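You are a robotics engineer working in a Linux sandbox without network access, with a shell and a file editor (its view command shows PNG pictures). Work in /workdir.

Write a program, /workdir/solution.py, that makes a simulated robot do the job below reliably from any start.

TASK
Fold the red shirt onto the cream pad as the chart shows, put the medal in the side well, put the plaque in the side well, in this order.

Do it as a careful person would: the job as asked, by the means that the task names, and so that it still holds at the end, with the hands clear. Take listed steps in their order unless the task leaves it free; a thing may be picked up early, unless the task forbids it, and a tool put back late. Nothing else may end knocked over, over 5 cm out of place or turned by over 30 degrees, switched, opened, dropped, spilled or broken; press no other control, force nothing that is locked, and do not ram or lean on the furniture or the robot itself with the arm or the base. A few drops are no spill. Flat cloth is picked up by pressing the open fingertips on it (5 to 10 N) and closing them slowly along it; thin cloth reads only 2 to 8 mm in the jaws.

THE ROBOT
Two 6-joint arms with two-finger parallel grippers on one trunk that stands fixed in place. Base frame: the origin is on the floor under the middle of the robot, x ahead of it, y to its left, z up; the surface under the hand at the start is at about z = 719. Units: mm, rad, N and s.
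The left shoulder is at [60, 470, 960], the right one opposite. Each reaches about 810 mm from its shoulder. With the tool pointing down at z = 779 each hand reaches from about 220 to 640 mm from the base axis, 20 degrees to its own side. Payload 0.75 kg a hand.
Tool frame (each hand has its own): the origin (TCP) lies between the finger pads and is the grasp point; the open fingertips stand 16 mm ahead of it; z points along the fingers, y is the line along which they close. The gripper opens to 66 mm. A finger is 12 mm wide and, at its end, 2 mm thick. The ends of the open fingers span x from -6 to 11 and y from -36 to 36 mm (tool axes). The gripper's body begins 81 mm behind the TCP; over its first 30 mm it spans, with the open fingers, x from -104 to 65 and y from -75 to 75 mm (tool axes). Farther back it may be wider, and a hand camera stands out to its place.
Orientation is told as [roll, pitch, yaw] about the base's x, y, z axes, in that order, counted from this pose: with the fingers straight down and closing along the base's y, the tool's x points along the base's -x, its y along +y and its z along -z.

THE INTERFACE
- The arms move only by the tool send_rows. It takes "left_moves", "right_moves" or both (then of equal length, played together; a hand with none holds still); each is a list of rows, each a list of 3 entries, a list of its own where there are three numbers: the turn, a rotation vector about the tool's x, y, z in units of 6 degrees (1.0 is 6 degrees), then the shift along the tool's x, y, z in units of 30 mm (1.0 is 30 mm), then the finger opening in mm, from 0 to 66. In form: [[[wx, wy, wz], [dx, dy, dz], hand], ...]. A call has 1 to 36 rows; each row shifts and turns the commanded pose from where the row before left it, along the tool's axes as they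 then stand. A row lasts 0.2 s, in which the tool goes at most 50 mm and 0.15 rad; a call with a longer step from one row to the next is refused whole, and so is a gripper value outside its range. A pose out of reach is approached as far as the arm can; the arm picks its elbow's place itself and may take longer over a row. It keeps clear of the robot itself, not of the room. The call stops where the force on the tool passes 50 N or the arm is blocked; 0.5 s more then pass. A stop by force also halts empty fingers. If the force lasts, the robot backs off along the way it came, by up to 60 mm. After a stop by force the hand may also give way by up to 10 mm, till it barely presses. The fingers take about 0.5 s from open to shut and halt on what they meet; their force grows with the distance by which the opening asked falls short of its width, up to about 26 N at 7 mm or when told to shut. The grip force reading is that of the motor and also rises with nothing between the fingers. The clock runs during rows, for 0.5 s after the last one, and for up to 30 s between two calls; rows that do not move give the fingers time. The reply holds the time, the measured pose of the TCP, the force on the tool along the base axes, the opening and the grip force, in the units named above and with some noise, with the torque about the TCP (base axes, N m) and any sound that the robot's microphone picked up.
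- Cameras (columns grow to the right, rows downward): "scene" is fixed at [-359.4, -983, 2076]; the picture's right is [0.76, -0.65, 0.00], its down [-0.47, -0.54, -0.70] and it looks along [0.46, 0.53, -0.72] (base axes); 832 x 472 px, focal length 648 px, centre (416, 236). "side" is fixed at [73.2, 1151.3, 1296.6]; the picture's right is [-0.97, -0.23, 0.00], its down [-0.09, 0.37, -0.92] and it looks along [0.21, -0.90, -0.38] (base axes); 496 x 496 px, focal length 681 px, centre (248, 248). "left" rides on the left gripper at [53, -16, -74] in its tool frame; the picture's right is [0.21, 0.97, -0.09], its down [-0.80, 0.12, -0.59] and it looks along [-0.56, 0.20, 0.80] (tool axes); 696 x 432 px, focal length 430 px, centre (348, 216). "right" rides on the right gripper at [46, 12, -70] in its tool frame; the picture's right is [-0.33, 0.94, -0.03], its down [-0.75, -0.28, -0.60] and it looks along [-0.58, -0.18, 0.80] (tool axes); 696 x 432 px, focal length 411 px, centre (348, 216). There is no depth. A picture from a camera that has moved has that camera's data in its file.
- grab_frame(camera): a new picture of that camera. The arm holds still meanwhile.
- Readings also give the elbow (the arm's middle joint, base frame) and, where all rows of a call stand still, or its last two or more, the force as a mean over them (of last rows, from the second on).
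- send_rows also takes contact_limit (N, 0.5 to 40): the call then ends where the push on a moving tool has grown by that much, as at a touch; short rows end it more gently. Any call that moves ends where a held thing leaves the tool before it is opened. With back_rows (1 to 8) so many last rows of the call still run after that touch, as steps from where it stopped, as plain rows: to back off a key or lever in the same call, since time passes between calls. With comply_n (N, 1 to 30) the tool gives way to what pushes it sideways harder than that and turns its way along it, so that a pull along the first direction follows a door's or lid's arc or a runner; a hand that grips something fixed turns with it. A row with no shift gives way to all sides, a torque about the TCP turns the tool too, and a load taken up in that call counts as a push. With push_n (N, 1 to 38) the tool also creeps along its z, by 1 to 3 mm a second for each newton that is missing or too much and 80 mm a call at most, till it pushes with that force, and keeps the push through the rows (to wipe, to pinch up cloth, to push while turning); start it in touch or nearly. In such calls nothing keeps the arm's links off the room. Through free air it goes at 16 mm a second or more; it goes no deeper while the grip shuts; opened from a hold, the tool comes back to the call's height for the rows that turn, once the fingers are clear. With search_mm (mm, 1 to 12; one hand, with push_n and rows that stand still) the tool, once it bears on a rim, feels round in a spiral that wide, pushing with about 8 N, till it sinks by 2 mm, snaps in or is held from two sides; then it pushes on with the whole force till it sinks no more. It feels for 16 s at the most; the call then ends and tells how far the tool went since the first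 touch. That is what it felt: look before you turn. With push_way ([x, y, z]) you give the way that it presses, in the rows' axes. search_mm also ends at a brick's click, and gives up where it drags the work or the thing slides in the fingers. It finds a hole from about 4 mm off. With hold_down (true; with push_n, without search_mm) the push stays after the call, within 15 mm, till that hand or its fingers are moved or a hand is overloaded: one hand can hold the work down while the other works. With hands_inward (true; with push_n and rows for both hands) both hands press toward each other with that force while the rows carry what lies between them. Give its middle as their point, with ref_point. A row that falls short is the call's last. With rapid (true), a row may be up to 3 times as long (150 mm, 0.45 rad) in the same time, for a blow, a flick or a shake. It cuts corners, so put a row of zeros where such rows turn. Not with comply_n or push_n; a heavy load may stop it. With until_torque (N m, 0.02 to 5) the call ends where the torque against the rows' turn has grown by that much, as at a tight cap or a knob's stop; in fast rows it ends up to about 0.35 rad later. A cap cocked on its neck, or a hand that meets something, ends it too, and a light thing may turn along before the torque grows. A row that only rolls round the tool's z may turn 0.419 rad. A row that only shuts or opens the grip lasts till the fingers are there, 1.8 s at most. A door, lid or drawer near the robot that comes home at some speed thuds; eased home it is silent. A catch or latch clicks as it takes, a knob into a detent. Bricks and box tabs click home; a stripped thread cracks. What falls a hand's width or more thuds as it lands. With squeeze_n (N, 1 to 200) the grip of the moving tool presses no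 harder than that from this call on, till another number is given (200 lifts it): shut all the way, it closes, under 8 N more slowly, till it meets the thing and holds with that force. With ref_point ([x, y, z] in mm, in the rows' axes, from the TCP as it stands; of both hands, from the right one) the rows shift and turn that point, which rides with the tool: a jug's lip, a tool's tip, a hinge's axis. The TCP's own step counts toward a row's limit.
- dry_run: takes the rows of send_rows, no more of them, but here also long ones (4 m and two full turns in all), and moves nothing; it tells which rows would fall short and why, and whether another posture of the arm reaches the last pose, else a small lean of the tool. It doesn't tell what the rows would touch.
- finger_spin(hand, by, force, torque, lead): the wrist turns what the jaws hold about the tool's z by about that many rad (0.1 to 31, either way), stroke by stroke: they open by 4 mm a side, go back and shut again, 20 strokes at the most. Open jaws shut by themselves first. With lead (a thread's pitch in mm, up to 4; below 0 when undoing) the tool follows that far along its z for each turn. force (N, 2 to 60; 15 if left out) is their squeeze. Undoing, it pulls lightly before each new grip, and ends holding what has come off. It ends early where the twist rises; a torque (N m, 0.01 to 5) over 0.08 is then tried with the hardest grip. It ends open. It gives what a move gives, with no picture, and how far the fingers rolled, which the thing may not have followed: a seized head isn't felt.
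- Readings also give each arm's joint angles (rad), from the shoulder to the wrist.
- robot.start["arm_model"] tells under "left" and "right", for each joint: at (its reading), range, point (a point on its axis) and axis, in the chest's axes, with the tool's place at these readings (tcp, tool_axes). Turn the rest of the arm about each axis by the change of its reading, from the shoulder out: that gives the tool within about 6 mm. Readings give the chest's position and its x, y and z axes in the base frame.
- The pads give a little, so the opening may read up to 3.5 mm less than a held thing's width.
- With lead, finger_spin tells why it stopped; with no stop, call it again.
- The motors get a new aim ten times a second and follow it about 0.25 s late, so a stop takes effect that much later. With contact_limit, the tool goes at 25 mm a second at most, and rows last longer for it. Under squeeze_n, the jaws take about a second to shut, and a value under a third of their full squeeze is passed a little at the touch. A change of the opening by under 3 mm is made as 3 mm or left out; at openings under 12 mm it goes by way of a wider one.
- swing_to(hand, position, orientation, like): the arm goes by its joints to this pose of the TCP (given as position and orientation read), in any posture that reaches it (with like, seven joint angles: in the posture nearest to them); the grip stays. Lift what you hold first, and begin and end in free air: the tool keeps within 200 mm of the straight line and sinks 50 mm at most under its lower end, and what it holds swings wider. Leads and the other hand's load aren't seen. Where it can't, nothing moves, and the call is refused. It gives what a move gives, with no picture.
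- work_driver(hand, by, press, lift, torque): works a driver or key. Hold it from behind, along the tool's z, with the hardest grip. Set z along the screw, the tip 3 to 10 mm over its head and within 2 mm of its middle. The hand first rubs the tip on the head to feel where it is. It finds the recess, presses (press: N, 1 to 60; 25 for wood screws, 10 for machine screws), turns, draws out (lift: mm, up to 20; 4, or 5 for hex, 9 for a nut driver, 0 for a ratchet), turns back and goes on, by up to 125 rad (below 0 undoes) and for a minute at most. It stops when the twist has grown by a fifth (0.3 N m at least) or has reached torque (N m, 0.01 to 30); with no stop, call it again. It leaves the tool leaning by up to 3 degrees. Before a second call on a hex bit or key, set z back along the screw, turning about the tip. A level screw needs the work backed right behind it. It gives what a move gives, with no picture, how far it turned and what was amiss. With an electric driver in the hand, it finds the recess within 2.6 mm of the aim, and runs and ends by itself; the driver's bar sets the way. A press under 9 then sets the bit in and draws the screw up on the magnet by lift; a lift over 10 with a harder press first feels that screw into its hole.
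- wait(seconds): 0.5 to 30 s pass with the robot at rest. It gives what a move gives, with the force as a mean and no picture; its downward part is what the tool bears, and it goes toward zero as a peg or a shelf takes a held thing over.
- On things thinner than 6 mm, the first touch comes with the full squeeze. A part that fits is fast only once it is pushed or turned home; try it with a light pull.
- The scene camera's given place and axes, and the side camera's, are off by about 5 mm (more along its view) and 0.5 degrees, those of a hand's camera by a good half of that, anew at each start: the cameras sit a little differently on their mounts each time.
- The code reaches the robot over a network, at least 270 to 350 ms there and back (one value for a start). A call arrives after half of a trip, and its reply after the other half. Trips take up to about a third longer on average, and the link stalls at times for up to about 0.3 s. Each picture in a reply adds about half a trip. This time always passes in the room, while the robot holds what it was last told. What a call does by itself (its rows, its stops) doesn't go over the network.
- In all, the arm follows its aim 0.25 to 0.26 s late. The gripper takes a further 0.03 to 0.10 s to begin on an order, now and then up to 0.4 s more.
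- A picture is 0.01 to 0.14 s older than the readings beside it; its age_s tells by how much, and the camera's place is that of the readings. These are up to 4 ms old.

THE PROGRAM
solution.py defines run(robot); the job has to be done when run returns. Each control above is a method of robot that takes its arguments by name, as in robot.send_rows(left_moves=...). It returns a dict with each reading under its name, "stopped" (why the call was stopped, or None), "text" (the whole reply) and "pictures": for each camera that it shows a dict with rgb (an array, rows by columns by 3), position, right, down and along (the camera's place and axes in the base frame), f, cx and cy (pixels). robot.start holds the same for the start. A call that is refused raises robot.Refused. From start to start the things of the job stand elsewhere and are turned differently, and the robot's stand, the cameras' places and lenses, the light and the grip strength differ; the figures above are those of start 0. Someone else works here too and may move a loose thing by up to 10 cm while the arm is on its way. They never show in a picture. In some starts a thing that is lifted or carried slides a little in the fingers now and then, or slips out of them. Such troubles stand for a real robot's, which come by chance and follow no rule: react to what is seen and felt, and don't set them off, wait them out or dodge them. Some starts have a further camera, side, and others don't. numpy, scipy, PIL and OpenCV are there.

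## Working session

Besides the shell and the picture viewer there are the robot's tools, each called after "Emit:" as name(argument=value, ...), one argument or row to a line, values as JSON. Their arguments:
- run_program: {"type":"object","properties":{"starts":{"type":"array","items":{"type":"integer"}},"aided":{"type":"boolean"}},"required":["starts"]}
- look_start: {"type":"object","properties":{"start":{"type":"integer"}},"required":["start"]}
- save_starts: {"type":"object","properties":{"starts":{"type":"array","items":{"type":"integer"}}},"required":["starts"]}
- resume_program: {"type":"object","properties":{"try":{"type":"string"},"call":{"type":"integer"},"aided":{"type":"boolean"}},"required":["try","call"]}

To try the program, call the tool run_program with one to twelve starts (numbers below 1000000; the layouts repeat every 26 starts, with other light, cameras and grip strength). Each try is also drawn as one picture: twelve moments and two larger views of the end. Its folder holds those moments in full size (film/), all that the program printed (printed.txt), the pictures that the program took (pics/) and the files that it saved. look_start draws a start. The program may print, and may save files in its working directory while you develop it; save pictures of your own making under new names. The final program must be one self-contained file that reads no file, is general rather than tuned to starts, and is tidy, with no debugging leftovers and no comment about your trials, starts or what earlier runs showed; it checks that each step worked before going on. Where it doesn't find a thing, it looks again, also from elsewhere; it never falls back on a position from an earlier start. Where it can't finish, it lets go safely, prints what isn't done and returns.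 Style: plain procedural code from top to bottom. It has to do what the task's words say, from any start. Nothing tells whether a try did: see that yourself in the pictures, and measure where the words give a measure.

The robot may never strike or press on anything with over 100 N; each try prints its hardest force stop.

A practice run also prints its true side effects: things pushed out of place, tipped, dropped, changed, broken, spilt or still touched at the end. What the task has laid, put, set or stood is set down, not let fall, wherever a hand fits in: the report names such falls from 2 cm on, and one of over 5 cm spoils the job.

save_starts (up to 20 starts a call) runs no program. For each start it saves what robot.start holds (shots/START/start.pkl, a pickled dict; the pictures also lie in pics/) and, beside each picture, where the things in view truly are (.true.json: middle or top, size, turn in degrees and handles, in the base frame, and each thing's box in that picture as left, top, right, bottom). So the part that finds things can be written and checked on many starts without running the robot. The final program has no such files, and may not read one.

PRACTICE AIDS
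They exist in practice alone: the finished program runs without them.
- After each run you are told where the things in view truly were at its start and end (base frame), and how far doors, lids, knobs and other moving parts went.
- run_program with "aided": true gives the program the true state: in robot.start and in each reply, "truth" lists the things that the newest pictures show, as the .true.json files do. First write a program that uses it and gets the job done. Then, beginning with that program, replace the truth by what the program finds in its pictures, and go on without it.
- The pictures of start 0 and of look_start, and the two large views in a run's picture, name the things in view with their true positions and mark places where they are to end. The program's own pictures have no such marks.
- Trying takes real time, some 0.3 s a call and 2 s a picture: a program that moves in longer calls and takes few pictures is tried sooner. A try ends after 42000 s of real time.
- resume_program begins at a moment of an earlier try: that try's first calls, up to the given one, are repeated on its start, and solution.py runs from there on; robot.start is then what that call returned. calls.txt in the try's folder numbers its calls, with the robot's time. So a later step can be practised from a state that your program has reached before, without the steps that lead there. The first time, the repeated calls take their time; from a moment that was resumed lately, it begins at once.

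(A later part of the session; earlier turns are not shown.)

```bash
cd /workdir && cat src/f_cloth.py
```

```text
# ---------------------------------------------------------------- handling cloth

def edge_grip(hand, cloth, inside, yaw, bite=26.0, clearance=12.0, slack=0.8, lean=0.15):
    """Open grip through a place on the cloth, with one finger on it and the other beyond the nearer edge."""
    yaw = yaw_of(level(hand, inside, yaw, 0, slack, lean))
    steps = np.arange(50)
    distance, outward = min((np.argmin(covered(cloth, inside + turned(np.c_[steps, 0 * steps], way)) & (steps < 49)), way)
                            for way in (yaw - QUARTER, yaw + QUARTER))
    return level(hand, inside + turned([distance + (clearance - bite) / 2, 0], outward), yaw, bite + clearance, 0.2, lean)


def cloth_shift(hand, cloth, xy):
    """How far the cloth round a place lies off its map, as seen from close by; None if it looks different."""
    around = grid(xy - 70, xy + 71, 2)
    seen = evidence([photograph(hand)], is_cloth, around, 5.0)
    expected = 2 * covered(cloth, grid(xy - 100, xy + 101, 2)).astype(np.float32) - 1
    shifts = grid((-30, -30), (31, 31), 2)
    likeness = cv2.matchTemplate(expected, seen, cv2.TM_CCORR) / max(abs(seen).sum(), 1)
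    likeness -= 0.002 * np.linalg.norm(shifts, axis=-1)
    say('shift', hand, -shifts.reshape(-1, 2)[likeness.argmax()], 'likeness %.2f seen %.2f' % (likeness.max(), abs(seen).mean()))  #DEV
    return -shifts.reshape(-1, 2)[likeness.argmax()] if likeness.max() > 0.55 else None


def touch_down(poses, press):
    """Lower the fingertips till they bear on what lies under them, and return poses that press that much deeper."""
    move({hand: raised(pose, 75) for hand, pose in poses.items()}, {hand: raised(pose, 28) for hand, pose in poses.items()})
    trim(poses)
    move({hand: raised(pose, 8) for hand, pose in poses.items()},
         {hand: raised(pose, 8 * abs(pose[1][2, 0]) - 3) for hand, pose in poses.items()})
    for _ in range(4):
        free = {hand: raised(aim(hand), -5) for hand in poses if true_pose(hand)[0][2] - aim(hand)[0][2] < 2.5}
        if not free:
            break
        move(free)
    return {hand: raised(pose, true_pose(hand)[0][2] - pose[0][2] - press) for hand, pose in poses.items()}


def pinch(grips, cloth=None, thickness=0.6):
    """Pinch the cloth with these hands, anew where a hand holds less than the thickness of all the layers.

    Given the cloth's map, the grips are first checked from close by.
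    """
    hands = list(grips)
    swing({hand: hover(hand, grip, 115) for hand, grip in grips.items()})
    if cloth is not None:
        for hand, (point, R, opening) in grips.items():
            shift = cloth_shift(hand, cloth, point[:2])
            if shift is None:
                raise Moved('the shirt has moved')
            grips[hand] = point + [*shift, 0], R, opening
    for press in (6.5, 8.0, 9.0):
        pressed = touch_down(grips, press)
        follow({hand: [pose, pose, raised(pose, 0, 0.0)] for hand, pose in pressed.items()})
        grips = {hand: raised(grip, 0, min(grip[2] + 10, 66.0)) for hand, grip in grips.items() if width(hand) < thickness}
        if not grips or press == 9.0:
            break
        move(*[{hand: raised(grip, height) for hand, grip in grips.items()} for height in (6, 6, 10, 45)])
    if min(width(hand) for hand in hands) < 0.6:
        raise Trouble('the shirt could not be pinched')


def check_hold(hands):
    if min(width(hand) for hand in hands) < 0.4:
        raise Trouble('the shirt slipped out of the fingers')


def let_go(hands, opening=34.0):
    move(*[{hand: raised(aim(hand), height, opening) for hand in hands} for height in (0, 0, 12, 90)])


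# ---------------------------------------------------------------- spreading and folding

SPAN = 445.0        # between the grips on the two sleeve tips
OTHER_SLEEVE = (60, -155)   # roughly where the second sleeve comes to lie, from where the first one was taken


def shove(hand, start, end, yaw, turn, height):
    """Press the open fingertips on a wad of cloth and slide it along."""
    pose = at(hand, start, height, yaw, 66.0, 0.0)
    swing({hand: raised(pose, 100), other(hand): rest(other(hand))})
    height = touch_down({hand: pose}, 4.0)[hand][0][2] - WORLD['z']
    move(*[{hand: at(hand, start + (end - start) * t, height, yaw + turn * t, 66.0, 0.0)} for t in np.linspace(0, 1, 5)], step=25)
    move({hand: raised(aim(hand), 100)})


def sleeve_of_heap(cloth):
    """Frame at the tip of the sleeve that sticks out of the heap to the left, its y pointing away from the heap."""
    points = TOP[cloth]
    middle = points.mean(0)
    leftward = points[abs(wrap(heading((points - middle).T) - 1.92)) < 1.05]
    tip = outmost(points, heading(leftward[np.linalg.norm(leftward - middle, axis=1).argmax()] - middle))
    return np.r_[tip, heading(tip - middle) - QUARTER], middle


def take_sleeves():
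    """Draw the heap out by the sleeve that sticks out to the left, and take the other sleeve."""
    cloth = see_cloth(out_of(WORLD['table'], [170, 470]))
    heap, middle = sleeve_of_heap(cloth)
    say('heap', middle, heap * [1, 1, 57.3], into(heap, truth_corners()).round().tolist())  #DEV

    def stretch(shift):
        return max(reach('left', heap[:2] + shift), reach('right', out_of(heap, [65, -10]) + shift))

    shift = min(turned([[0, y] for y in range(-300, 301, 10)], WORLD['table'][2]), key=stretch)
    if stretch(0) > max(610, stretch(shift) + 25):
        shove('left' if middle[1] + shift[1] / 2 > -20 else 'right', middle, middle + shift, heap[2], 0.2 - heap[2], 14.0)
        cloth = see_cloth(middle + shift)
        heap, middle = sleeve_of_heap(cloth)
        say('heap', middle, heap * [1, 1, 57.3], into(heap, truth_corners()).round().tolist())  #DEV
    cuff = np.r_[heap[:2], heap[2] + 0.53]
    near = into(cuff, TOP[cloth])
    inside = out_of(cuff, [-14, near[np.linalg.norm(near, axis=1) < 35, 1].max() - 8])
    swing({'right': rest('right')})
    pinch({'left': edge_grip('left', cloth, inside, cuff[2] - QUARTER, 22.0, 10.0, 0.2, 0.0)}, cloth)
    yaw = yaw_of(aim('left'))
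    move(*[{'left': at('left', out_of(heap, [0, y]), height, yaw, 0.0, 0.15)} for y, height in ((25, 170), (95, 260), (135, 290))])
    check_hold(['left'])
    tip = out_of(heap, OTHER_SLEEVE)
    for distance in (330, 240):
        swing({'right': viewpoint('right', tip, distance)})
        cloth = cloth_map([photograph('right')], 4.0)[0]
        points = TOP[cloth & (np.linalg.norm(TOP - tip, axis=-1) < 80)]
        if len(points) < 100:
            raise Trouble('the second sleeve is not seen')
        tip = outmost(points, heap[2] - 0.7)
        say('B', into(heap, tip), into(heap, truth_corners()).round().tolist())  #DEV
    pinch({'right': edge_grip('right', cloth, tip + turned([-16, 16], heap[2]), heap[2] + QUARTER)})


def lay_by_sleeves():
    """Shake the shirt out and lay it down, hem first, with its left side in reach of both hands."""
    hem_y = min(190, box_edge(600) - 50)
    hem = np.array([60 + np.sqrt(650 ** 2 - (470 - hem_y) ** 2), hem_y])
    end = np.array([max(278, table_edge(100) + 30), min(hem_y - 58, 110)])
    end[1] = min(end[1], np.sqrt(635 ** 2 - (end[0] - 60) ** 2) - 470)
    while np.linalg.norm(hem - end) < 325 and heading(hem - end) < 0.45:
        end[1] -= 5
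    frame = np.r_[end, max(heading(hem - end) + 0.25, 0.45)]
    short = max(0, 329 - np.linalg.norm(hem - end))
    say('lay1', hem, frame, short)  #DEV

    def both(x, height):
        return {hand: at(hand, out_of(frame, [x, y]), height, frame[2] - SIDE[hand] * QUARTER, 0.0, 0.3)
                for hand, y in zip(HANDS, (0, -SPAN))}

    move({'left': at('left', out_of(frame, [150, 50]), 330, frame[2] / 2 - QUARTER, 0.0, 0.3),
          'right': at('right', out_of(frame, [50, -270]), 280, frame[2] / 2 + QUARTER, 0.0, 0.3)}, both(150, 400))
    check_hold(HANDS)
    move(both(300 - short, 370), both(270 - short, 290), both(50 - short / 4, 40), both(0, 15))
    check_hold(HANDS)
    let_go(HANDS)
    return frame


def open_collar(laid):
    """The collar comes down flapped over the back: hold the back down and wipe the collar off it."""
    cloth = see_cloth(out_of(laid, [130, -200]), laid[2] + QUARTER, distance=520)
    points = TOP[cloth]
    along = into(laid, points)[:, 0]
    if (along < 70).sum() < 100 or (along > 150).sum() < 2000:
        raise Trouble('the shirt does not lie spread')
    left, right = (outmost(points, laid[2] + turn) for turn in (2.0, -2.0))
    angle = heading(left - right) - QUARTER
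    laid = np.r_[(left + right) / 2 + turned([0, 227], angle), angle]
    say('spread', laid, np.linalg.norm(left - right), into(laid, truth_corners()).round().tolist())  #DEV
    local = into(laid, points)
    hold = at('left', out_of(laid, [local[abs(local[:, 1] + 135) < 10, 0].max() - 25, -135]), 0, 0.6, 0.0, 0.52)
    behind = next(x for x in range(135, -200, -3) if reach('right', out_of(laid, [x, -145])) < 697)
    strokes = [[level('right', out_of(laid, [x, y]), angle + 0.37, 66.0, 0.4, 0.45) for x in np.linspace(start, -125, 5)]
               for start, y in ((behind, -145), (70, -190))]
    swing({'left': raised(hold, 100), 'right': raised(strokes[0][0], 100)})
    move(touch_down({'left': hold}, 14.0))
    for stroke in strokes:
        height = touch_down({'right': stroke[0]}, 4.0)['right'][0][2] - WORLD['z']
        move(*[{'right': raised(pose, height)} for pose in stroke], {'right': raised(stroke[-1], 60)}, step=22)
    move({hand: raised(aim(hand), 90) for hand in HANDS})
    return laid


def fold_over(line, flaps):
    """Lay the held hem corner and sleeve tip in over a fold line, whose frame has its x pointing out of the shirt."""
    starts = {hand: (into(line, aim(hand)[0])[1], yaw_of(aim(hand))) for hand in HANDS}

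    def side(left, right, opening=0.0):
        return {hand: at(hand, out_of(line, [-share * flap, starts[hand][0]]), height, starts[hand][1], opening, 0.3)
                for hand, flap, (share, height) in zip(HANDS, flaps, (left, right))}

    move(side((-0.5, 35), (-0.65, 55)), side((-0.2, 38), (-0.26, 72)))
    check_hold(HANDS)
    move(side((0.15, 34), (0.13, 68)), side((0.45, 26), (0.48, 55)), side((0.64, 16), (0.74, 30)), side((0.67, 11), (0.79, 18)),
         side((0.67, 11), (0.79, 18), 20.0), side((0.7, 18), (0.87, 18), 20.0), side((0.75, 35), (1.03, 21), 20.0),
         side((0.75, 90), (1.03, 90), 20.0))


def fold_near_side(laid):
    """Draw the shirt a little to the left by its left hem corner and sleeve, and fold that side in."""
    cloth = see_cloth(out_of(laid, [110, -200]), laid[2] + QUARTER, distance=520)
    points = TOP[cloth]
    sleeve, corner = outmost(points, laid[2] + 1.8), outmost(points, laid[2] + 0.8)
    pivot = outmost(points[abs(np.linalg.norm(points - sleeve, axis=1) - 176) < 3], laid[2] + np.pi)
    say('sleeve', into(laid, [sleeve, pivot, corner]).round().tolist(), into(laid, truth_corners()).round().tolist())  #DEV
    if into(laid, pivot)[0] > -30:
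        raise Trouble('the collar is not open')
    line = np.r_[pivot, heading(corner + turned([0, -68], laid[2]) - pivot) + QUARTER]
    flaps = into(line, [corner, sleeve])[:, 0]
    pinch({'left': edge_grip('left', cloth, corner + turned([-18, -14], laid[2]), laid[2]),
           'right': edge_grip('right', cloth, sleeve + turned([6, -18], laid[2]), laid[2] - 0.3)}, cloth)
    pull = np.clip(reach('left', corner) - 565, 25, 90)
    say('pull', pull, flaps)  #DEV
    move({hand: at(hand, aim(hand)[0][:2] + turned([pull - 15, 0], line[2]), 50, yaw_of(aim(hand)), 0.0, 0.3) for hand in HANDS},
         step=20)
    fold_over(np.r_[out_of(line, [pull, 0]), line[2]], flaps)
    return np.r_[out_of(line, [pull, 0]), line[2] - QUARTER]


def plan_strip():
    """Frame for the near fold, at its hem end: on the table, clear of the other things, and in reach."""
    table, options = WORLD['table'], []
    for x, y, turn in itertools.product(np.arange(0, 150, 8), np.arange(450, 760, 12), np.arange(-0.4, 0.31, 0.05)):
        frame = np.r_[out_of(table, [x, y]), table[2] + turn]
        hem, shoulder_fold, far_hem, far_sleeve, collar = out_of(frame, [[0, 0], [0, -400], [230, 0], [315, -325], [90, -425]])
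        faults = [20 - into(table, hem)[0], 20 - into(table, shoulder_fold)[0], 270 - hem[0], 290 - shoulder_fold[0],
                  hem[1] + 55 - box_edge(hem[0]), far_hem[1] + 55 - box_edge(far_hem[0]), 135 - into(table, collar)[1],
                  (reach('left', far_hem) - 610) / 2, (reach('right', far_sleeve) - 610) / 2]
        options.append((np.sum(np.maximum(faults, 0) ** 2) + (30 * frame[2]) ** 2 + ((hem[1] - 130) / 20) ** 2, frame))
    return min(options, key=lambda option: option[0])[1]


def lay_across(fold):
    """Lift the shirt by both ends of its fold and lay it down across the table, so that its other side comes in reach."""
    cloth = see_cloth(out_of(fold, [200, -100]), fold[2], distance=520)
    points = TOP[cloth]
    top, corner = outmost(points, fold[2] + 2.22), outmost(points, fold[2] + 0.8)
    say('P,C', into(fold, [top, corner]).round().tolist(), into(fold, truth_corners()).round().tolist())  #DEV
    top = top + turned([np.clip(-into(WORLD['table'], top)[0] / np.cos(fold[2] - WORLD['table'][2]), 0, 45), 0], fold[2])
    pinch({'left': edge_grip('left', cloth, corner + turned([-18, -14], fold[2]), fold[2], 40.0, 8.0),
           'right': edge_grip('right', cloth, top + turned([14, -14], fold[2]), fold[2])}, cloth, 2.8)
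    frame = plan_strip()
    say('strip', frame, into(WORLD['table'], frame))  #DEV
    turn = frame[2] + QUARTER - fold[2]
    yaws = {hand: fold[2] + wrap(yaw_of(aim(hand)) - fold[2]) for hand in HANDS}
    span = min(np.linalg.norm(aim('left')[0] - aim('right')[0]), 380)
    say('span', np.linalg.norm(aim('left')[0] - aim('right')[0]))  #DEV

    def side(x, height):
        return {hand: at(hand, out_of(frame, [x, y]), height, yaws[hand] + turn, 0.0, 0.3) for hand, y in zip(HANDS, (-16, -16 - span))}

    move({hand: at(hand, aim(hand)[0][:2] + turned([0, -50], fold[2]), 120, yaws[hand], 0.0, 0.3) for hand in HANDS}, side(220, 345))
    check_hold(HANDS)
    move(side(360, 340), side(320, 300), side(65, 55), side(16, 14))
    check_hold(HANDS)
    let_go(HANDS, 30.0)
    return frame


def straight_side(points, angle):
    """Direction of the straight side that faces against the angle."""
    def roughness(turn):
        local = turned(points, -turn)
        lanes = np.round((local[:, 1] - local[:, 1].min()) / 6).astype(int)
        side = ndimage.minimum(local[:, 0], lanes, np.unique(lanes))
        return np.minimum(abs(side - np.median(side)), 15).sum(), np.median(side), turn

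    return min(roughness(turn) for turn in angle + np.arange(-0.5, 0.5, 0.01))[1:]


def fold_far_side(frame):
    cloth = see_cloth(out_of(frame, [150, -220]), frame[2] + QUARTER, distance=500)
    points = TOP[cloth]
    near, angle = straight_side(points, frame[2])
    corner = outmost(points[into(frame, points)[:, 1] > -150], angle + 0.8)
    frame = np.r_[turned([near, turned(corner, -angle)[1]], angle), angle]
    sleeve = outmost(points[into(frame, points)[:, 1] < -200], angle - 0.15)
    local = into(frame, points)
    collar = np.percentile(local[local[:, 1] < local[:, 1].min() + 20, 0], [3, 97]).mean()
    fold = 178
    say('far', frame, 'collar', collar, 'D,B', into(frame, [corner, sleeve]).round().tolist(), into(frame, truth_corners()).round().tolist())  #DEV
    grips = {'left': edge_grip('left', cloth, corner + turned([-14, -18], angle), angle - QUARTER),
             'right': edge_grip('right', cloth, sleeve + turned([-20, 5], angle), angle + 0.9)}
    pinch(grips, cloth)
    fold_over(np.r_[out_of(frame, [fold, 0]), angle], into(frame, [corner, sleeve])[:, 0] - fold)
    return np.r_[out_of(frame, [fold / 2, -210]), angle + QUARTER]
```

```bash
cd /workdir && cat src/g_pack.py
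```

```text
def see_folded(frame, height=14.0):
    """Map, frame and size of the folded shirt."""
    cloth = see_cloth(frame[:2], frame[2], height)
    return cloth, *fit_rectangle(cloth, frame[2])


def fold_range(strip):
    """From where to where along the strip the two hands can carry its shoulders."""
    along = np.arange(-450, 250, 5.0)
    left, right = (out_of(strip, np.c_[along, np.full_like(along, 78 * SIDE[hand])]) for hand in HANDS)
    stretch = np.maximum(reach('left', left), reach('right', right))
    back = along[(stretch < 700) & (left[:, 0] > 228) & (into(WORLD['table'], left)[:, 0] > -130)]
    return back.min(initial=0), along[stretch < 650].max(initial=-200)


def plan_half_fold(strip, size):
    """The nearest frame for the strip that is on the table, clear of the box, and in both hands' reach."""
    options, half = [], size[0] / 2
    ends = np.array([[half - 50, 0], [50 - half, 0]])
    for frame in itertools.product(np.arange(420, 620, 10), np.arange(-140, 60, 10), np.arange(0.5, 1.2, 0.05)):
        frame = np.array(frame)
        corners = out_of(frame, rectangle(-1, 1, -1, 1) * size / 2)
        press, left = out_of(frame, [ends[0], [25 - half, 78]])
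        faults = [*(-5 - into(WORLD['table'], corners)[:, 0]), *(corners[:, 1] + 15 - box_edge(corners[:, 0])), 300 - left[0],
                  (reach('left', press) - 675) / 2, reach('left', left) - 635, (330 - np.ptp(fold_range(frame))) / 3]
        sliding = np.sum((into(frame, out_of(strip, ends)) - ends) ** 2)
        options.append((np.sum(np.maximum(faults, 0) ** 2) + sliding / 1500, frame))
    return min(options, key=lambda option: option[0])[1]


def turn_strip(strip):
    """Press two fingertips on the strip and slide it round till its collar is near the robot."""
    cloth, strip, size = see_folded(strip)
    goal = plan_half_fold(strip, size)
    say('turn', strip, size, goal, into(strip, truth_corners()).round().tolist())  #DEV

    def both(share, heights):
        frame = strip + (goal - strip) * share
        out = size[0] / 2 - 55 + 9 * share ** 0.4
        return {hand: at(hand, out_of(frame, [out * SIDE[hand], 0]), heights[hand], frame[2] - QUARTER) for hand in HANDS}

    swing(both(0, dict.fromkeys(HANDS, 100)))
    pressed = touch_down(both(0, dict.fromkeys(HANDS, 2)), 3.0)
    move(*[both(share, {hand: pressed[hand][0][2] - WORLD['z'] for hand in HANDS}) for share in np.linspace(0, 1, 10) ** 1.3])
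    move({hand: raised(aim(hand), 90) for hand in HANDS})
    return goal


def fold_in_half(strip):
    """Take the strip by its shoulders, draw it near, and roll the collar over to the hem, which brings the chest on top."""
    cloth, strip, size = see_folded(strip, 10.0)
    say('half', strip, size, into(strip, truth_corners()).round().tolist())  #DEV
    local = into(strip, TOP[cloth])
    across = local[abs(local[:, 0] + size[0] / 2 - 40) < 10, 1]
    sides, leans = {'left': across.max() - 7, 'right': across.min() + 11}, {'left': 0.35, 'right': 0.0}
    pinch({hand: edge_grip(hand, cloth, out_of(strip, [45 - size[0] / 2, sides[hand]]), strip[2] - QUARTER, 36.0, 12.0, 0.3, leans[hand])
           for hand in HANDS}, cloth, V('thick'))
    held = into(strip, [aim(hand)[0] for hand in HANDS])
    start = held[:, 0].mean()

    def both(x, height, turn, opening=0.0):
        return {hand: at(hand, out_of(strip, [x + (along - start) * np.cos(turn), y]), height - (along - start) * np.sin(turn),
                         strip[2] - QUARTER, opening, 0.15 + leans[hand]) for hand, (along, y) in zip(HANDS, held)}

    back, end = fold_range(strip)
    stroke = -2 * start - 9
    height = np.interp(stroke - (end - back), [32, 54, 72, 96], [85, 120, 150, 185])   # lifting draws the strip in as well
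    back = end - stroke + np.interp(height, [85, 120, 150, 185], [32, 54, 72, 96])
    move(both(start, 45, 0.7), both(back, height, 1.0), both(back + 100, height, 1.7))
    check_hold(HANDS)
    STATE['robot'].grab_frame(camera='scene')  #DEV
    say('hem', end, 'back', back, 'height', height, 'held', held.round().tolist(), into(strip, truth_corners()).round().tolist())  #DEV
    move(both(end - 150, 90, 2.2), both(end - 50, 70, 2.6), both(end - 14, 42, 2.9), both(end, 22, np.pi))
    check_hold(HANDS)
    move(*[both(end + x, height, np.pi, 22.0) for x, height in ((0, 22), (10, 22), (35, 24), (35, 100))])
    return np.r_[out_of(strip, [end - 85, 0]), strip[2]]


def bring_to_box(packet):
    """Slide the folded shirt to the side of the box, with the left end of its fold leading."""
    pad = WORLD['pad']
    for _ in range(3):
        cloth, packet, size = see_folded(packet, 18.0)
        say('square', packet, size, into(packet, truth_corners()).round().tolist())  #DEV
        if packet[2] < pad[2] + 0.15 or V('tow') < 0:
            break
        goal = out_of(pad, [np.clip(into(pad, packet)[0], 0, 50), min(into(pad, packet)[1], -355)])
        turn = max(pad[2] - 0.4 - packet[2], -1.5)
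        shove('left' if packet[1] + goal[1] > 0 else 'right', packet[:2], goal, -turn / 2, turn, 8.0)
        packet = np.r_[goal, packet[2] + 0.7 * turn]
    return packet


def tow_onto_pad(packet):
    """Take the folded shirt by the left end of its fold and draw it over the well, in a curve that leaves it square."""
    see_box()
    pad = WORLD['pad']
    cloth, packet, size = see_folded(packet, 18.0)
    say('packet', packet, size, into(packet, truth_corners()).round().tolist())  #DEV
    swing({'right': rest('right')})
    m = V('tow')
    corner = outmost(TOP[cloth], packet[2] + QUARTER + 0.79 * m)
    inside = corner + turned([20, -20], packet[2]) if m > 0 else out_of(packet, size / 2 - [42, 30])
    pinch({'left': edge_grip('left', cloth, inside, packet[2] + QUARTER * (m > 0), 46.0, 10.0, 0.4, 0.0)}, cloth, 5.0)
    held, yaw = into(packet, aim('left')[0]) + [0, 6], wrap(yaw_of(aim('left')) - packet[2])
    start = into(pad, aim('left')[0])
    way = [(start, 55, packet[2] - pad[2]), ((75 * m, -150), 60, -0.6 * m), ((75 * m, 10), 60, -0.8 * m),
           ((held[0] + 125 * m, held[1] - 7), 60, -0.65 * m), (held + [25 * m, 0], 50, -0.1 * m), (held, PAD_TOP + 12, 0.0)]
    say('held', held, 'start', start)  #DEV
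    way = [{'left': at('left', out_of(pad, xy), height, yaw + pad[2] + turn, 0.0, 0.0)} for xy, height, turn in way]
    move(*way[:3], step=20)
    STATE['robot'].grab_frame(camera='scene'); say('mid', into(pad, truth_corners()).round().tolist())  #DEV
    move(*way[3:], step=20)
    check_hold(['left'])
    let_go(['left'])


def centre_on_pad():
    pad = WORLD['pad']
    cloth, packet, size = see_folded(pad, PAD_TOP + 16)
    say('onpad', into(pad, packet), np.degrees(packet[2] - pad[2]), size, into(pad, truth_corners()).round().tolist())  #DEV
```

```bash
cd /workdir && for f in dev/ed.py dev/mock.py dev/e.sh dev/w.sh dev/h.py dev/l.py dev/n.py dev/p.py dev/q.py dev/load.py; do echo "=== $f"; cat $f; done; ls runs | tail -30
```

```text
=== dev/ed.py
class Ed:
    def __init__(s,name): s.p='/workdir/src/'+name+'.py' if '/' not in name else '/workdir/'+name; s.s=open(s.p).read()
    def __enter__(s): return s
    def __exit__(s,e,*a):
        if e is None: open(s.p,'w').write(s.s.rstrip('\n')+'\n')
    def rep(s,a,b):
        assert a in s.s,a; s.s=s.s.replace(a,b)
    def span(s,name):
        i=s.s.index('\ndef '+name+'(')+1; j=s.s.find('\n\n\n',i); return i,(j if j>0 else len(s.s))
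    def fn(s,name,text):
        i,j=s.span(name); s.s=s.s[:i]+text.strip('\n')+s.s[j:] if text else s.s[:i]+s.s[j+3:]
    def after(s,name,text):
        i,j=s.span(name); s.s=s.s[:j].rstrip('\n')+'\n\n\n'+text.strip('\n')+s.s[j:]
    def cut(s,a,b,text):
        i=s.s.index(a); j=s.s.index(b,i); s.s=s.s[:i]+text+s.s[j:]
=== dev/mock.py
# kinematic mock: checks code paths, reach, arm gap, deck gap on the surveyed layouts
exec(open('/workdir/dev/load.py').read())
import traceback
VERB='-v' in sys.argv
def say(*a):
    if VERB: print('   ',*a)
def truth_corners(): return np.zeros((5,2))
def shirt_truth(): return ''
exec(open('/workdir/tmp/main.py').read())
M={}
def names(): return [f.name for f in traceback.extract_stack()]
def top_stage(): return [n for n in names() if n not in ('<module>','run','attempt','do_job')][0]
def note(k,v):
    key=(top_stage(),k); M['worst'][key]=min(M['worst'].get(key,1e9),v)
class Robot:
    class Refused(Exception): pass
    def __init__(s):
        s.p={h:(rest(h)[0]-rest(h)[1]@TIP,rest(h)[1]) for h in HANDS}; s.w={h:66 for h in HANDS}; s.start=s.read()
    def read(s):
        r=dict(stopped=None,t=0)
        for h in HANDS:
            q=inverse(h,(s.p[h][0]+s.p[h][1]@TIP,s.p[h][1])); tcp,R=forward(h,q+sag(h,q))[:2]
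            tcp=tcp+UP*max(WORLD['z']+2-(tcp+R@TIP)[2],0)
            r.update({h+'_position':tcp,h+'_orientation':Rotation.from_matrix(R@DOWN).as_euler('xyz'),h+'_gripper_width':max(s.w[h],52 if 'carry_block' in names() else 3),h+'_grip_force':0,h+'_force':[0,0,0]})
        return r
    def grab_frame(s,**k): pass
    def send_rows(s,rapid=False,**k):
        n=len(k.get('left_moves') or k.get('right_moves')); M['rows']+=n; M['calls']+=1
        for i in range(n):
            for h in HANDS:
                if h+'_moves' in k:
                    w,d,g=k[h+'_moves'][i]; f=3 if rapid else 1
                    if np.linalg.norm(d)*30>50*f or np.linalg.norm(w)*.1047>.15*f or not 0<=g<=66: raise s.Refused('row %d %s %s %s'%(i,h,w,d))
                    p,R=s.p[h]; s.p[h]=p+R@np.array(d)*30,R@rot(np.radians(6)*np.array(w)); s.w[h]=g
            P={h:(s.p[h][0]+s.p[h][1]@TIP,s.p[h][1]) for h in HANDS}
            note('gap',arm_gap({h:inverse(h,P[h]) for h in HANDS})-12); note('deck',min(deck_gap(P[h]) for h in HANDS))
        return s.read()
wr0=within_reach
def within_reach(hand,pose,spare=1.):
    r=wr0(hand,pose,spare); note('short '+hand,4-np.linalg.norm(r[0]-pose[0])); return r
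def begin(robot):
    STATE.update(robot=robot,readings=robot.start)
    for h in HANDS: ARM[h]['error']=np.zeros(12); synchronise(h,66.)
def survey(): pass
def photograph(hand): return dict(hand=hand)
def cloth_shift(*a): return np.zeros(2)
def fit_box(s,f): return f
def poly(frame,pts):
    m=np.zeros(TOP.shape[:2],np.uint8); cv2.fillPoly(m,[np.round((out_of(np.array(frame),pts)-TOP[0,0])/2)[:,::-1].astype(np.int32)],1); return m>0
def wrapfn(n,after):
    f=globals()[n]
    def g(*a,**k):
        r=f(*a,**k); after(r,*a); return r
    g.__code__=g.__code__.replace(co_name='attempt'); globals()[n]=g
def shoved(r,hand,a,b,*_): M['heap'][:2]+=b-a; M['frame']=np.r_[b,WORLD['pad'][2]]
wrapfn('shove',shoved)
for n in ('lay_by_sleeves','fold_near_side','lay_across','fold_far_side','turn_strip','fold_in_half'): wrapfn(n,lambda r,*a: M.update(frame=r))
def cloth_map(shots,height):
    st=top_stage()
    if st in('take_sleeves',):
        c=poly(M['heap'],[[0,0],[-60,-35],[-100,-120],[-30,-205],[40,-205],[105,-120],[45,-50]] if 'see_cloth' in names() else [[62,-158],[-25,-152],[-80,0],[70,0]])
    elif st in('open_collar','fold_near_side'):
        top=[[-40,-356],[-75,-275],[-75,-170],[-40,-90]] if st!='open_collar' else [[20,-222]]
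        c=poly(M['frame'],[[0,8],[85,-28],[78,-70],[325,-72],[325,-372],[78,-375],[85,-417],[0,-463]]+top)
    elif st=='lay_across': c=poly(M['frame'],[[0,0],[395,0],[395,-240],[140,-240],[150,-280],[65,-330],[-15,-140],[-15,-35]])
    elif st=='fold_far_side': c=poly(M['frame'],[[0,0],[236,0],[238,-252],[280,-245],[328,-330],[220,-383],[142,-422],[38,-422],[0,-404]])
    elif st in('turn_strip','fold_in_half'): c=poly(M['frame'],[[210,-88],[210,88],[-194,88],[-216,50],[-210,0],[-216,-55],[-200,-88]])
    elif st in('tow_onto_pad','bring_to_box'): c=poly(M['frame'],rectangle(-108,108,-95,95))
    else: c=poly(WORLD['pad']+[12,5,.1]*np.array(M.pop('off',0)),rectangle(-108,108,-95,95))
    return c,c&False
def find_block(shot,name,near,radius): return WORLD[name]
for r in runs(sys.argv[1] if len(sys.argv)>1 and sys.argv[1]!='-v' else '039'):
    L=loadcal(r); T=L['truth']; sh=T['red shirt']; A=np.array(sh['own_corners'][3][:2]); M.clear()
    M.update(worst={},rows=0,calls=0,off=1,heap=np.r_[A,heading(A-sh['centre'][:2])-QUARTER+.08])
    for n in FACES: t=T[n]; WORLD[n]=np.r_[t['centre'][:2],np.radians(t['yaw'])+QUARTER*(t['size'][0]<t['size'][1])]
    def LAYOUT(): return L['start']%26
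    try: run(Robot())
    except Exception as x: print('FAIL',x,[(f.name,f.lineno) for f in traceback.extract_tb(x.__traceback__)][-3:])
    print(L['start'],'calls',M['calls'],'rows',M['rows'],{' '.join(k):int(v) for k,v in M['worst'].items() if v<0},flush=True)
=== dev/e.sh
# e.sh run [regex]: key lines and the end of crashed logs
for d in $(ls -d /workdir/runs/$1* | sort -t t -k3 -n); do echo "== ${d##*/} $(grep -o ' r[0-9]* ' $d/out.txt | tail -1)"; [ -n "$2" ] && grep -E "^($2)" $d/out.txt | sed 's/\.0\b//g; s/, /,/g; s/  */ /g' | cut -c1-200; grep -q Traceback $d/out.txt && (grep -B2 -m1 Traceback $d/out.txt | head -2 | cut -c1-260; grep -v '^$' $d/out.txt | tail -1 | cut -c1-200); done; true
=== dev/w.sh
# w.sh run: pinch widths by stage
for d in $(ls -d /workdir/runs/$1* | sort -t t -k3 -n); do echo "${d##*t} $(grep -E '/pinch \|' $d/out.txt | sed -E 's/^#[0-9]+ t[0-9]+ r[0-9]+ ([a-z_]{1,9})[a-z_\/]* /\1:/; s/\| ([lr]) \[[^w]*w/\1/g; s/ //g' | awk -F: '{printf "%s%s", ($1==p ? ">" : " "$1":"), $2; p=$1}')"; done
=== dev/h.py
# h.py runs stage-regex cols size : cropped mosaics (auto scale) of the see_cloth groups whose stage matches
exec(open('/workdir/dev/load.py').read())
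import re
a=sys.argv; ims=[]; S=int(a[4])
for r in runs(a[1]):
    L=load(r); G=[]; last=None
    for s in L['shots']:
        if 'see_cloth' in s['stage']:
            if last is None or last['stage']!=s['stage'] or s['n']-last['n']>4: G.append([])
            G[-1].append(s); last=s
        else: last=None
    G=[g for g in G if re.search(a[2],g[0]['stage'])]
    for g in eval('G['+(a[5] if len(a)>5 else ':')+']'):
        t=g[-1]['truth'].get('red shirt'); WORLD.update(g[-1]['world']); P=TOP[cloth_map(g,10)[0]]
        if not len(P): continue
        c=(P.min(0)+P.max(0))/2; half=max(np.ptp(P,axis=0).max()/2+15,160); h=35 if into(WORLD['pad'],c)[1]>-150 else 8
        m=Map(g,c-half,c+half-.01,2*half/S,h).poly(out_of(WORLD['pad'],PAD))
        if t: m.dots(t['own_corners']+[t['neck']])
        ims.append(m.lab('%d #%d %s'%(L['start'],g[-1]['n'],g[0]['stage'].split('/')[0][:12])))
montage(ims,int(a[3])); print(len(ims))
=== dev/l.py
# l.py runs stage-regex [step] [cols]: see_cloth groups in the frame of the first lay
exec(open('/workdir/dev/load.py').read())
import re
ims=[]; a_=sys.argv; S=float(a_[3]) if len(a_)>3 else 1.4
for r in runs(a_[1]):
    L=load(r); t=open(r+'/out.txt').read(); m=re.search(r'^lay1 \[[^\]]*\] \[([^\]]*)\]',t,re.M)
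    if not m: continue
    fr=np.array(m.group(1).split(),float); Gs=[]; last=None
    for s in L['shots']:
        if 'see_cloth' in s['stage']:
            if last is None or last['stage']!=s['stage'] or s['n']-last['n']>4: Gs.append([])
            Gs[-1].append(s); last=s
        else: last=None
    for g in [g for g in Gs if re.search(a_[2],g[0]['stage'])]:
        T=g[0]['truth'].get('red shirt'); WORLD.update(g[-1]['world']); G=grid((-130,-490),(370,50),S); pl=out_of(fr,G); a=0; w=1e-6
        for sh in g:
            k=from_above(sh,ARM[sh['hand']]['clear'].astype(np.float32),pl,8)[...,None]; a=a+k*from_above(sh,(sh['rgb']/ARM[sh['hand']]['cast']).astype(np.float32),pl,8); w=w+k
        im=(255*np.clip(a/w/200,0,1)**.8).astype(np.uint8)
        px=lambda p: tuple(int(v) for v in ((np.array(p)-G[0,0])/S)[::-1])
        for x in (-100,0,100,200):
            for y in (0,-100,-200,-300): cv2.drawMarker(im,px((x,y)),(0,255,255),0,5)
        if T:
            P=np.array(T['own_corners']+[T['neck']])
            if '-p' in a_: print(r[-12:],fr,into(fr,P).round().astype(int).tolist(),'Nz %d top %d'%(P[4,2]-WORLD['z'],T['top_z']-WORLD['z']))
            for p in into(fr,P): cv2.circle(im,px(p),2,(0,255,0),-1)
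        ims.append(label(im[::-1,::-1].copy(),'%d #%d %s'%(L['start'],g[-1]['n'],g[0]['stage'][:10])))
montage(ims,int(a_[4]) if len(a_)>4 else 5)
=== dev/n.py
# n.py runs [size]: state after the near fold, in the planned strip frame
exec(open('/workdir/dev/load.py').read())
import re
ims=[]; S=float(sys.argv[2]) if len(sys.argv)>2 else 1.3
for r in runs(sys.argv[1]):
    L=load(r); t=open(r+'/out.txt').read(); m=re.search(r'^strip \[([^\]]*)\]',t,re.M)
    g=[s for s in L['shots'] if 'fold_far_side/see_cloth' in s['stage']]
    if not m or not g: continue
    fr=np.array(m.group(1).split(),float); T=g[0]['truth']['red shirt']; P=np.array(T['own_corners']+[T['neck']])
    v=re.search(r'^variant (.*)',t,re.M)
    print(r[-12:],v and v.group(1),fr,into(fr,P).round().astype(int).tolist())
    WORLD.update(g[-1]['world']); G=grid((-50,-470),(380,40),S); pl=out_of(fr,G); a=0; w=1e-6
    for sh in g:
        k=from_above(sh,ARM[sh['hand']]['clear'].astype(np.float32),pl,8)[...,None]; a=a+k*from_above(sh,(sh['rgb']/ARM[sh['hand']]['cast']).astype(np.float32),pl,8); w=w+k
    im=(255*np.clip(a/w/200,0,1)**.8).astype(np.uint8)
    px=lambda p: tuple(int(v) for v in ((np.array(p)-G[0,0])/S)[::-1])
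    for x in (0,85,170): cv2.line(im,px((x,0)),px((x,-422)),(0,255,255),1)
    for p in into(fr,P): cv2.circle(im,px(p),2,(0,255,0),-1)
    ims.append(label(im[::-1,::-1].copy(),r.split('/')[-1]+' '+(v.group(1)[:22] if v else '')))
montage(ims,int(sys.argv[3]) if len(sys.argv)>3 else 5)
=== dev/p.py
# p.py runs stage-regex cols size: packet views in the fitted frame with the 220x180 target
exec(open('/workdir/dev/load.py').read())
import re
a=sys.argv; ims=[]; S=int(a[4])
for r in runs(a[1]):
    L=load(r); G=[]; last=None
    for s in L['shots']:
        if 'see_cloth' in s['stage']:
            if last is None or last['stage']!=s['stage'] or s['n']-last['n']>4: G.append([])
            G[-1].append(s); last=s
        else: last=None
    G=[g for g in G if re.search(a[2],g[0]['stage'])]
    for g in eval('G['+(a[5] if len(a)>5 else ':')+']'):
        WORLD.update(g[-1]['world']); P=TOP[cloth_map(g,10)[0]]
        if not len(P): continue
        c=(P.min(0)+P.max(0))/2; on=into(WORLD['pad'],c)[1]>-150; h=32 if on else 14
        cl=cloth_map(g,h)[0]; fr,size=fit_rectangle(cl,WORLD['pad'][2]+(0 if on else .5))
        if on: fr=WORLD['pad']
        m=Map(g[:1],c-165,c+165-.01,330/S,h).poly(out_of(fr,rectangle(-110,110,-90,90)))
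        ims.append(m.lab('%d #%d %s %dx%d'%(L['start'],g[-1]['n'],g[0]['stage'].split('/')[0][:6],*size)))
montage(ims,int(a[3])); print(len(ims))
=== dev/q.py
# q.py runs: true size / height of the shirt at the later stages
exec(open('/workdir/dev/load.py').read())
for r in runs(sys.argv[1]):
    L=pickle.load(open(r+'/log.pkl','rb')); out=[]; z=L['world']['z']
    for st in ('fold_in_half/see','bring_to_box','tow_onto_pad/see_f','centre_on'):
        S=[s for s in L['shots'] if st in s['stage']]
        if S:
            t=S[0]['truth']['red shirt']; b=z+18*(st=='centre_on'); out.append('%s %s top %d mid %d'%(st[:4],np.round(t['size'][:2]).astype(int),t['top_z']-b,t['centre'][2]-b))
    print(r[-11:],' | '.join(out))
if '-v' in sys.argv: print(t)
=== dev/load.py
import glob, pickle, sys, time, json
for f in sorted(glob.glob('/workdir/src/*.py')): exec(compile(open(f).read(), f, 'exec'))
np.set_printoptions(precision=1, suppress=True, linewidth=200)
def load(run):
    L = pickle.load(open(run + '/log.pkl', 'rb'))
    for s in L['shots']: s['rgb'] = cv2.imdecode(s['rgb'], 1)
    ARM.clear(); ARM.update(L['arm']); WORLD.clear(); WORLD.update(L['world']); L['start'] = int(run.split('start')[-1])
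    return L
def runs(pat): return sorted(sum([glob.glob(f'/workdir/runs/{p}' + ('' if 'start' in p else '_*')) for p in pat.split(',')], []), key=lambda r: (r.split('_start')[0], int(r.split('start')[-1])))
def label(im, t): cv2.putText(im, str(t), (4, 16), 0, 0.55, (0, 255, 255), 2, cv2.LINE_AA); return im
def montage(ims, c, name='/workdir/tmp/m.png'):
    ims = list(ims)
    while len(ims) % c: ims.append(0 * ims[0])
    cv2.imwrite(name, np.vstack([np.hstack(ims[i:i + c]) for i in range(0, len(ims), c)])[:, :, ::-1])
def loadcal(r):
    L=load(r); A,W=pickle.load(open(r+'/cal.pkl','rb')); ARM.update(A); WORLD.update(W); return L
class Map:
    def __init__(s,shots,lo,hi,step,height=0):
        s.P=grid(lo,hi,step); s.hi=s.P[-1,-1]; s.step=step; a=0; w=1e-6
        for sh in shots:
            k=from_above(sh,ARM[sh['hand']]['clear'].astype(np.float32),s.P,height)[...,None]
            a=a+k*from_above(sh,(sh['rgb']/ARM[sh['hand']]['cast']).astype(np.float32),s.P,height); w=w+k
        s.im=(255*np.clip(a/w/200,0,1)**.8).astype(np.uint8)[::-1,::-1].copy()
    def px(s,p): return np.round((s.hi-np.asarray(p,float)[...,:2])/s.step)[...,::-1].astype(np.int32)
    def poly(s,p,c=(0,255,255),closed=True): cv2.polylines(s.im,[s.px(p).reshape(-1,1,2).copy()],closed,c,1,cv2.LINE_AA); return s
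    def dots(s,ps,c=(0,255,0),r=2):
        for p in s.px(np.atleast_2d(ps)): cv2.circle(s.im,tuple(int(v) for v in p),r,c,-1)
        return s
    def lab(s,t): return label(s.im,t)
046_start22
046_start24
046_start3
046_start5
046_start7
046_start8
047_start0
047_start1
047_start10
047_start12
047_start17
047_start20
047_start22
047_start24
047_start3
047_start5
047_start7
047_start8
048_start0
048_start1
048_start10
048_start12
048_start17
048_start20
048_start22
048_start24
048_start3
048_start5
048_start7
048_start8
```

```bash
cd /workdir && python3 dev/h.py 048 'fold_far|fold_in|tow|centre' 8 235; ls runs/048_start1 runs/048_start1/film; cat runs/048_start1/printed.txt | head -30
```

```text
41
runs/048_start1:
calls.txt
film
film.png
log.pkl
out.txt
pics
printed.txt
solution.py

runs/048_start1/film:
00_0s.png
01_21s.png
02_55s.png
03_77s.png
04_94s.png
05_114s.png
06_146s.png
07_174s.png
08_207s.png
09_248s.png
10_307s.png
11_348s.png
```

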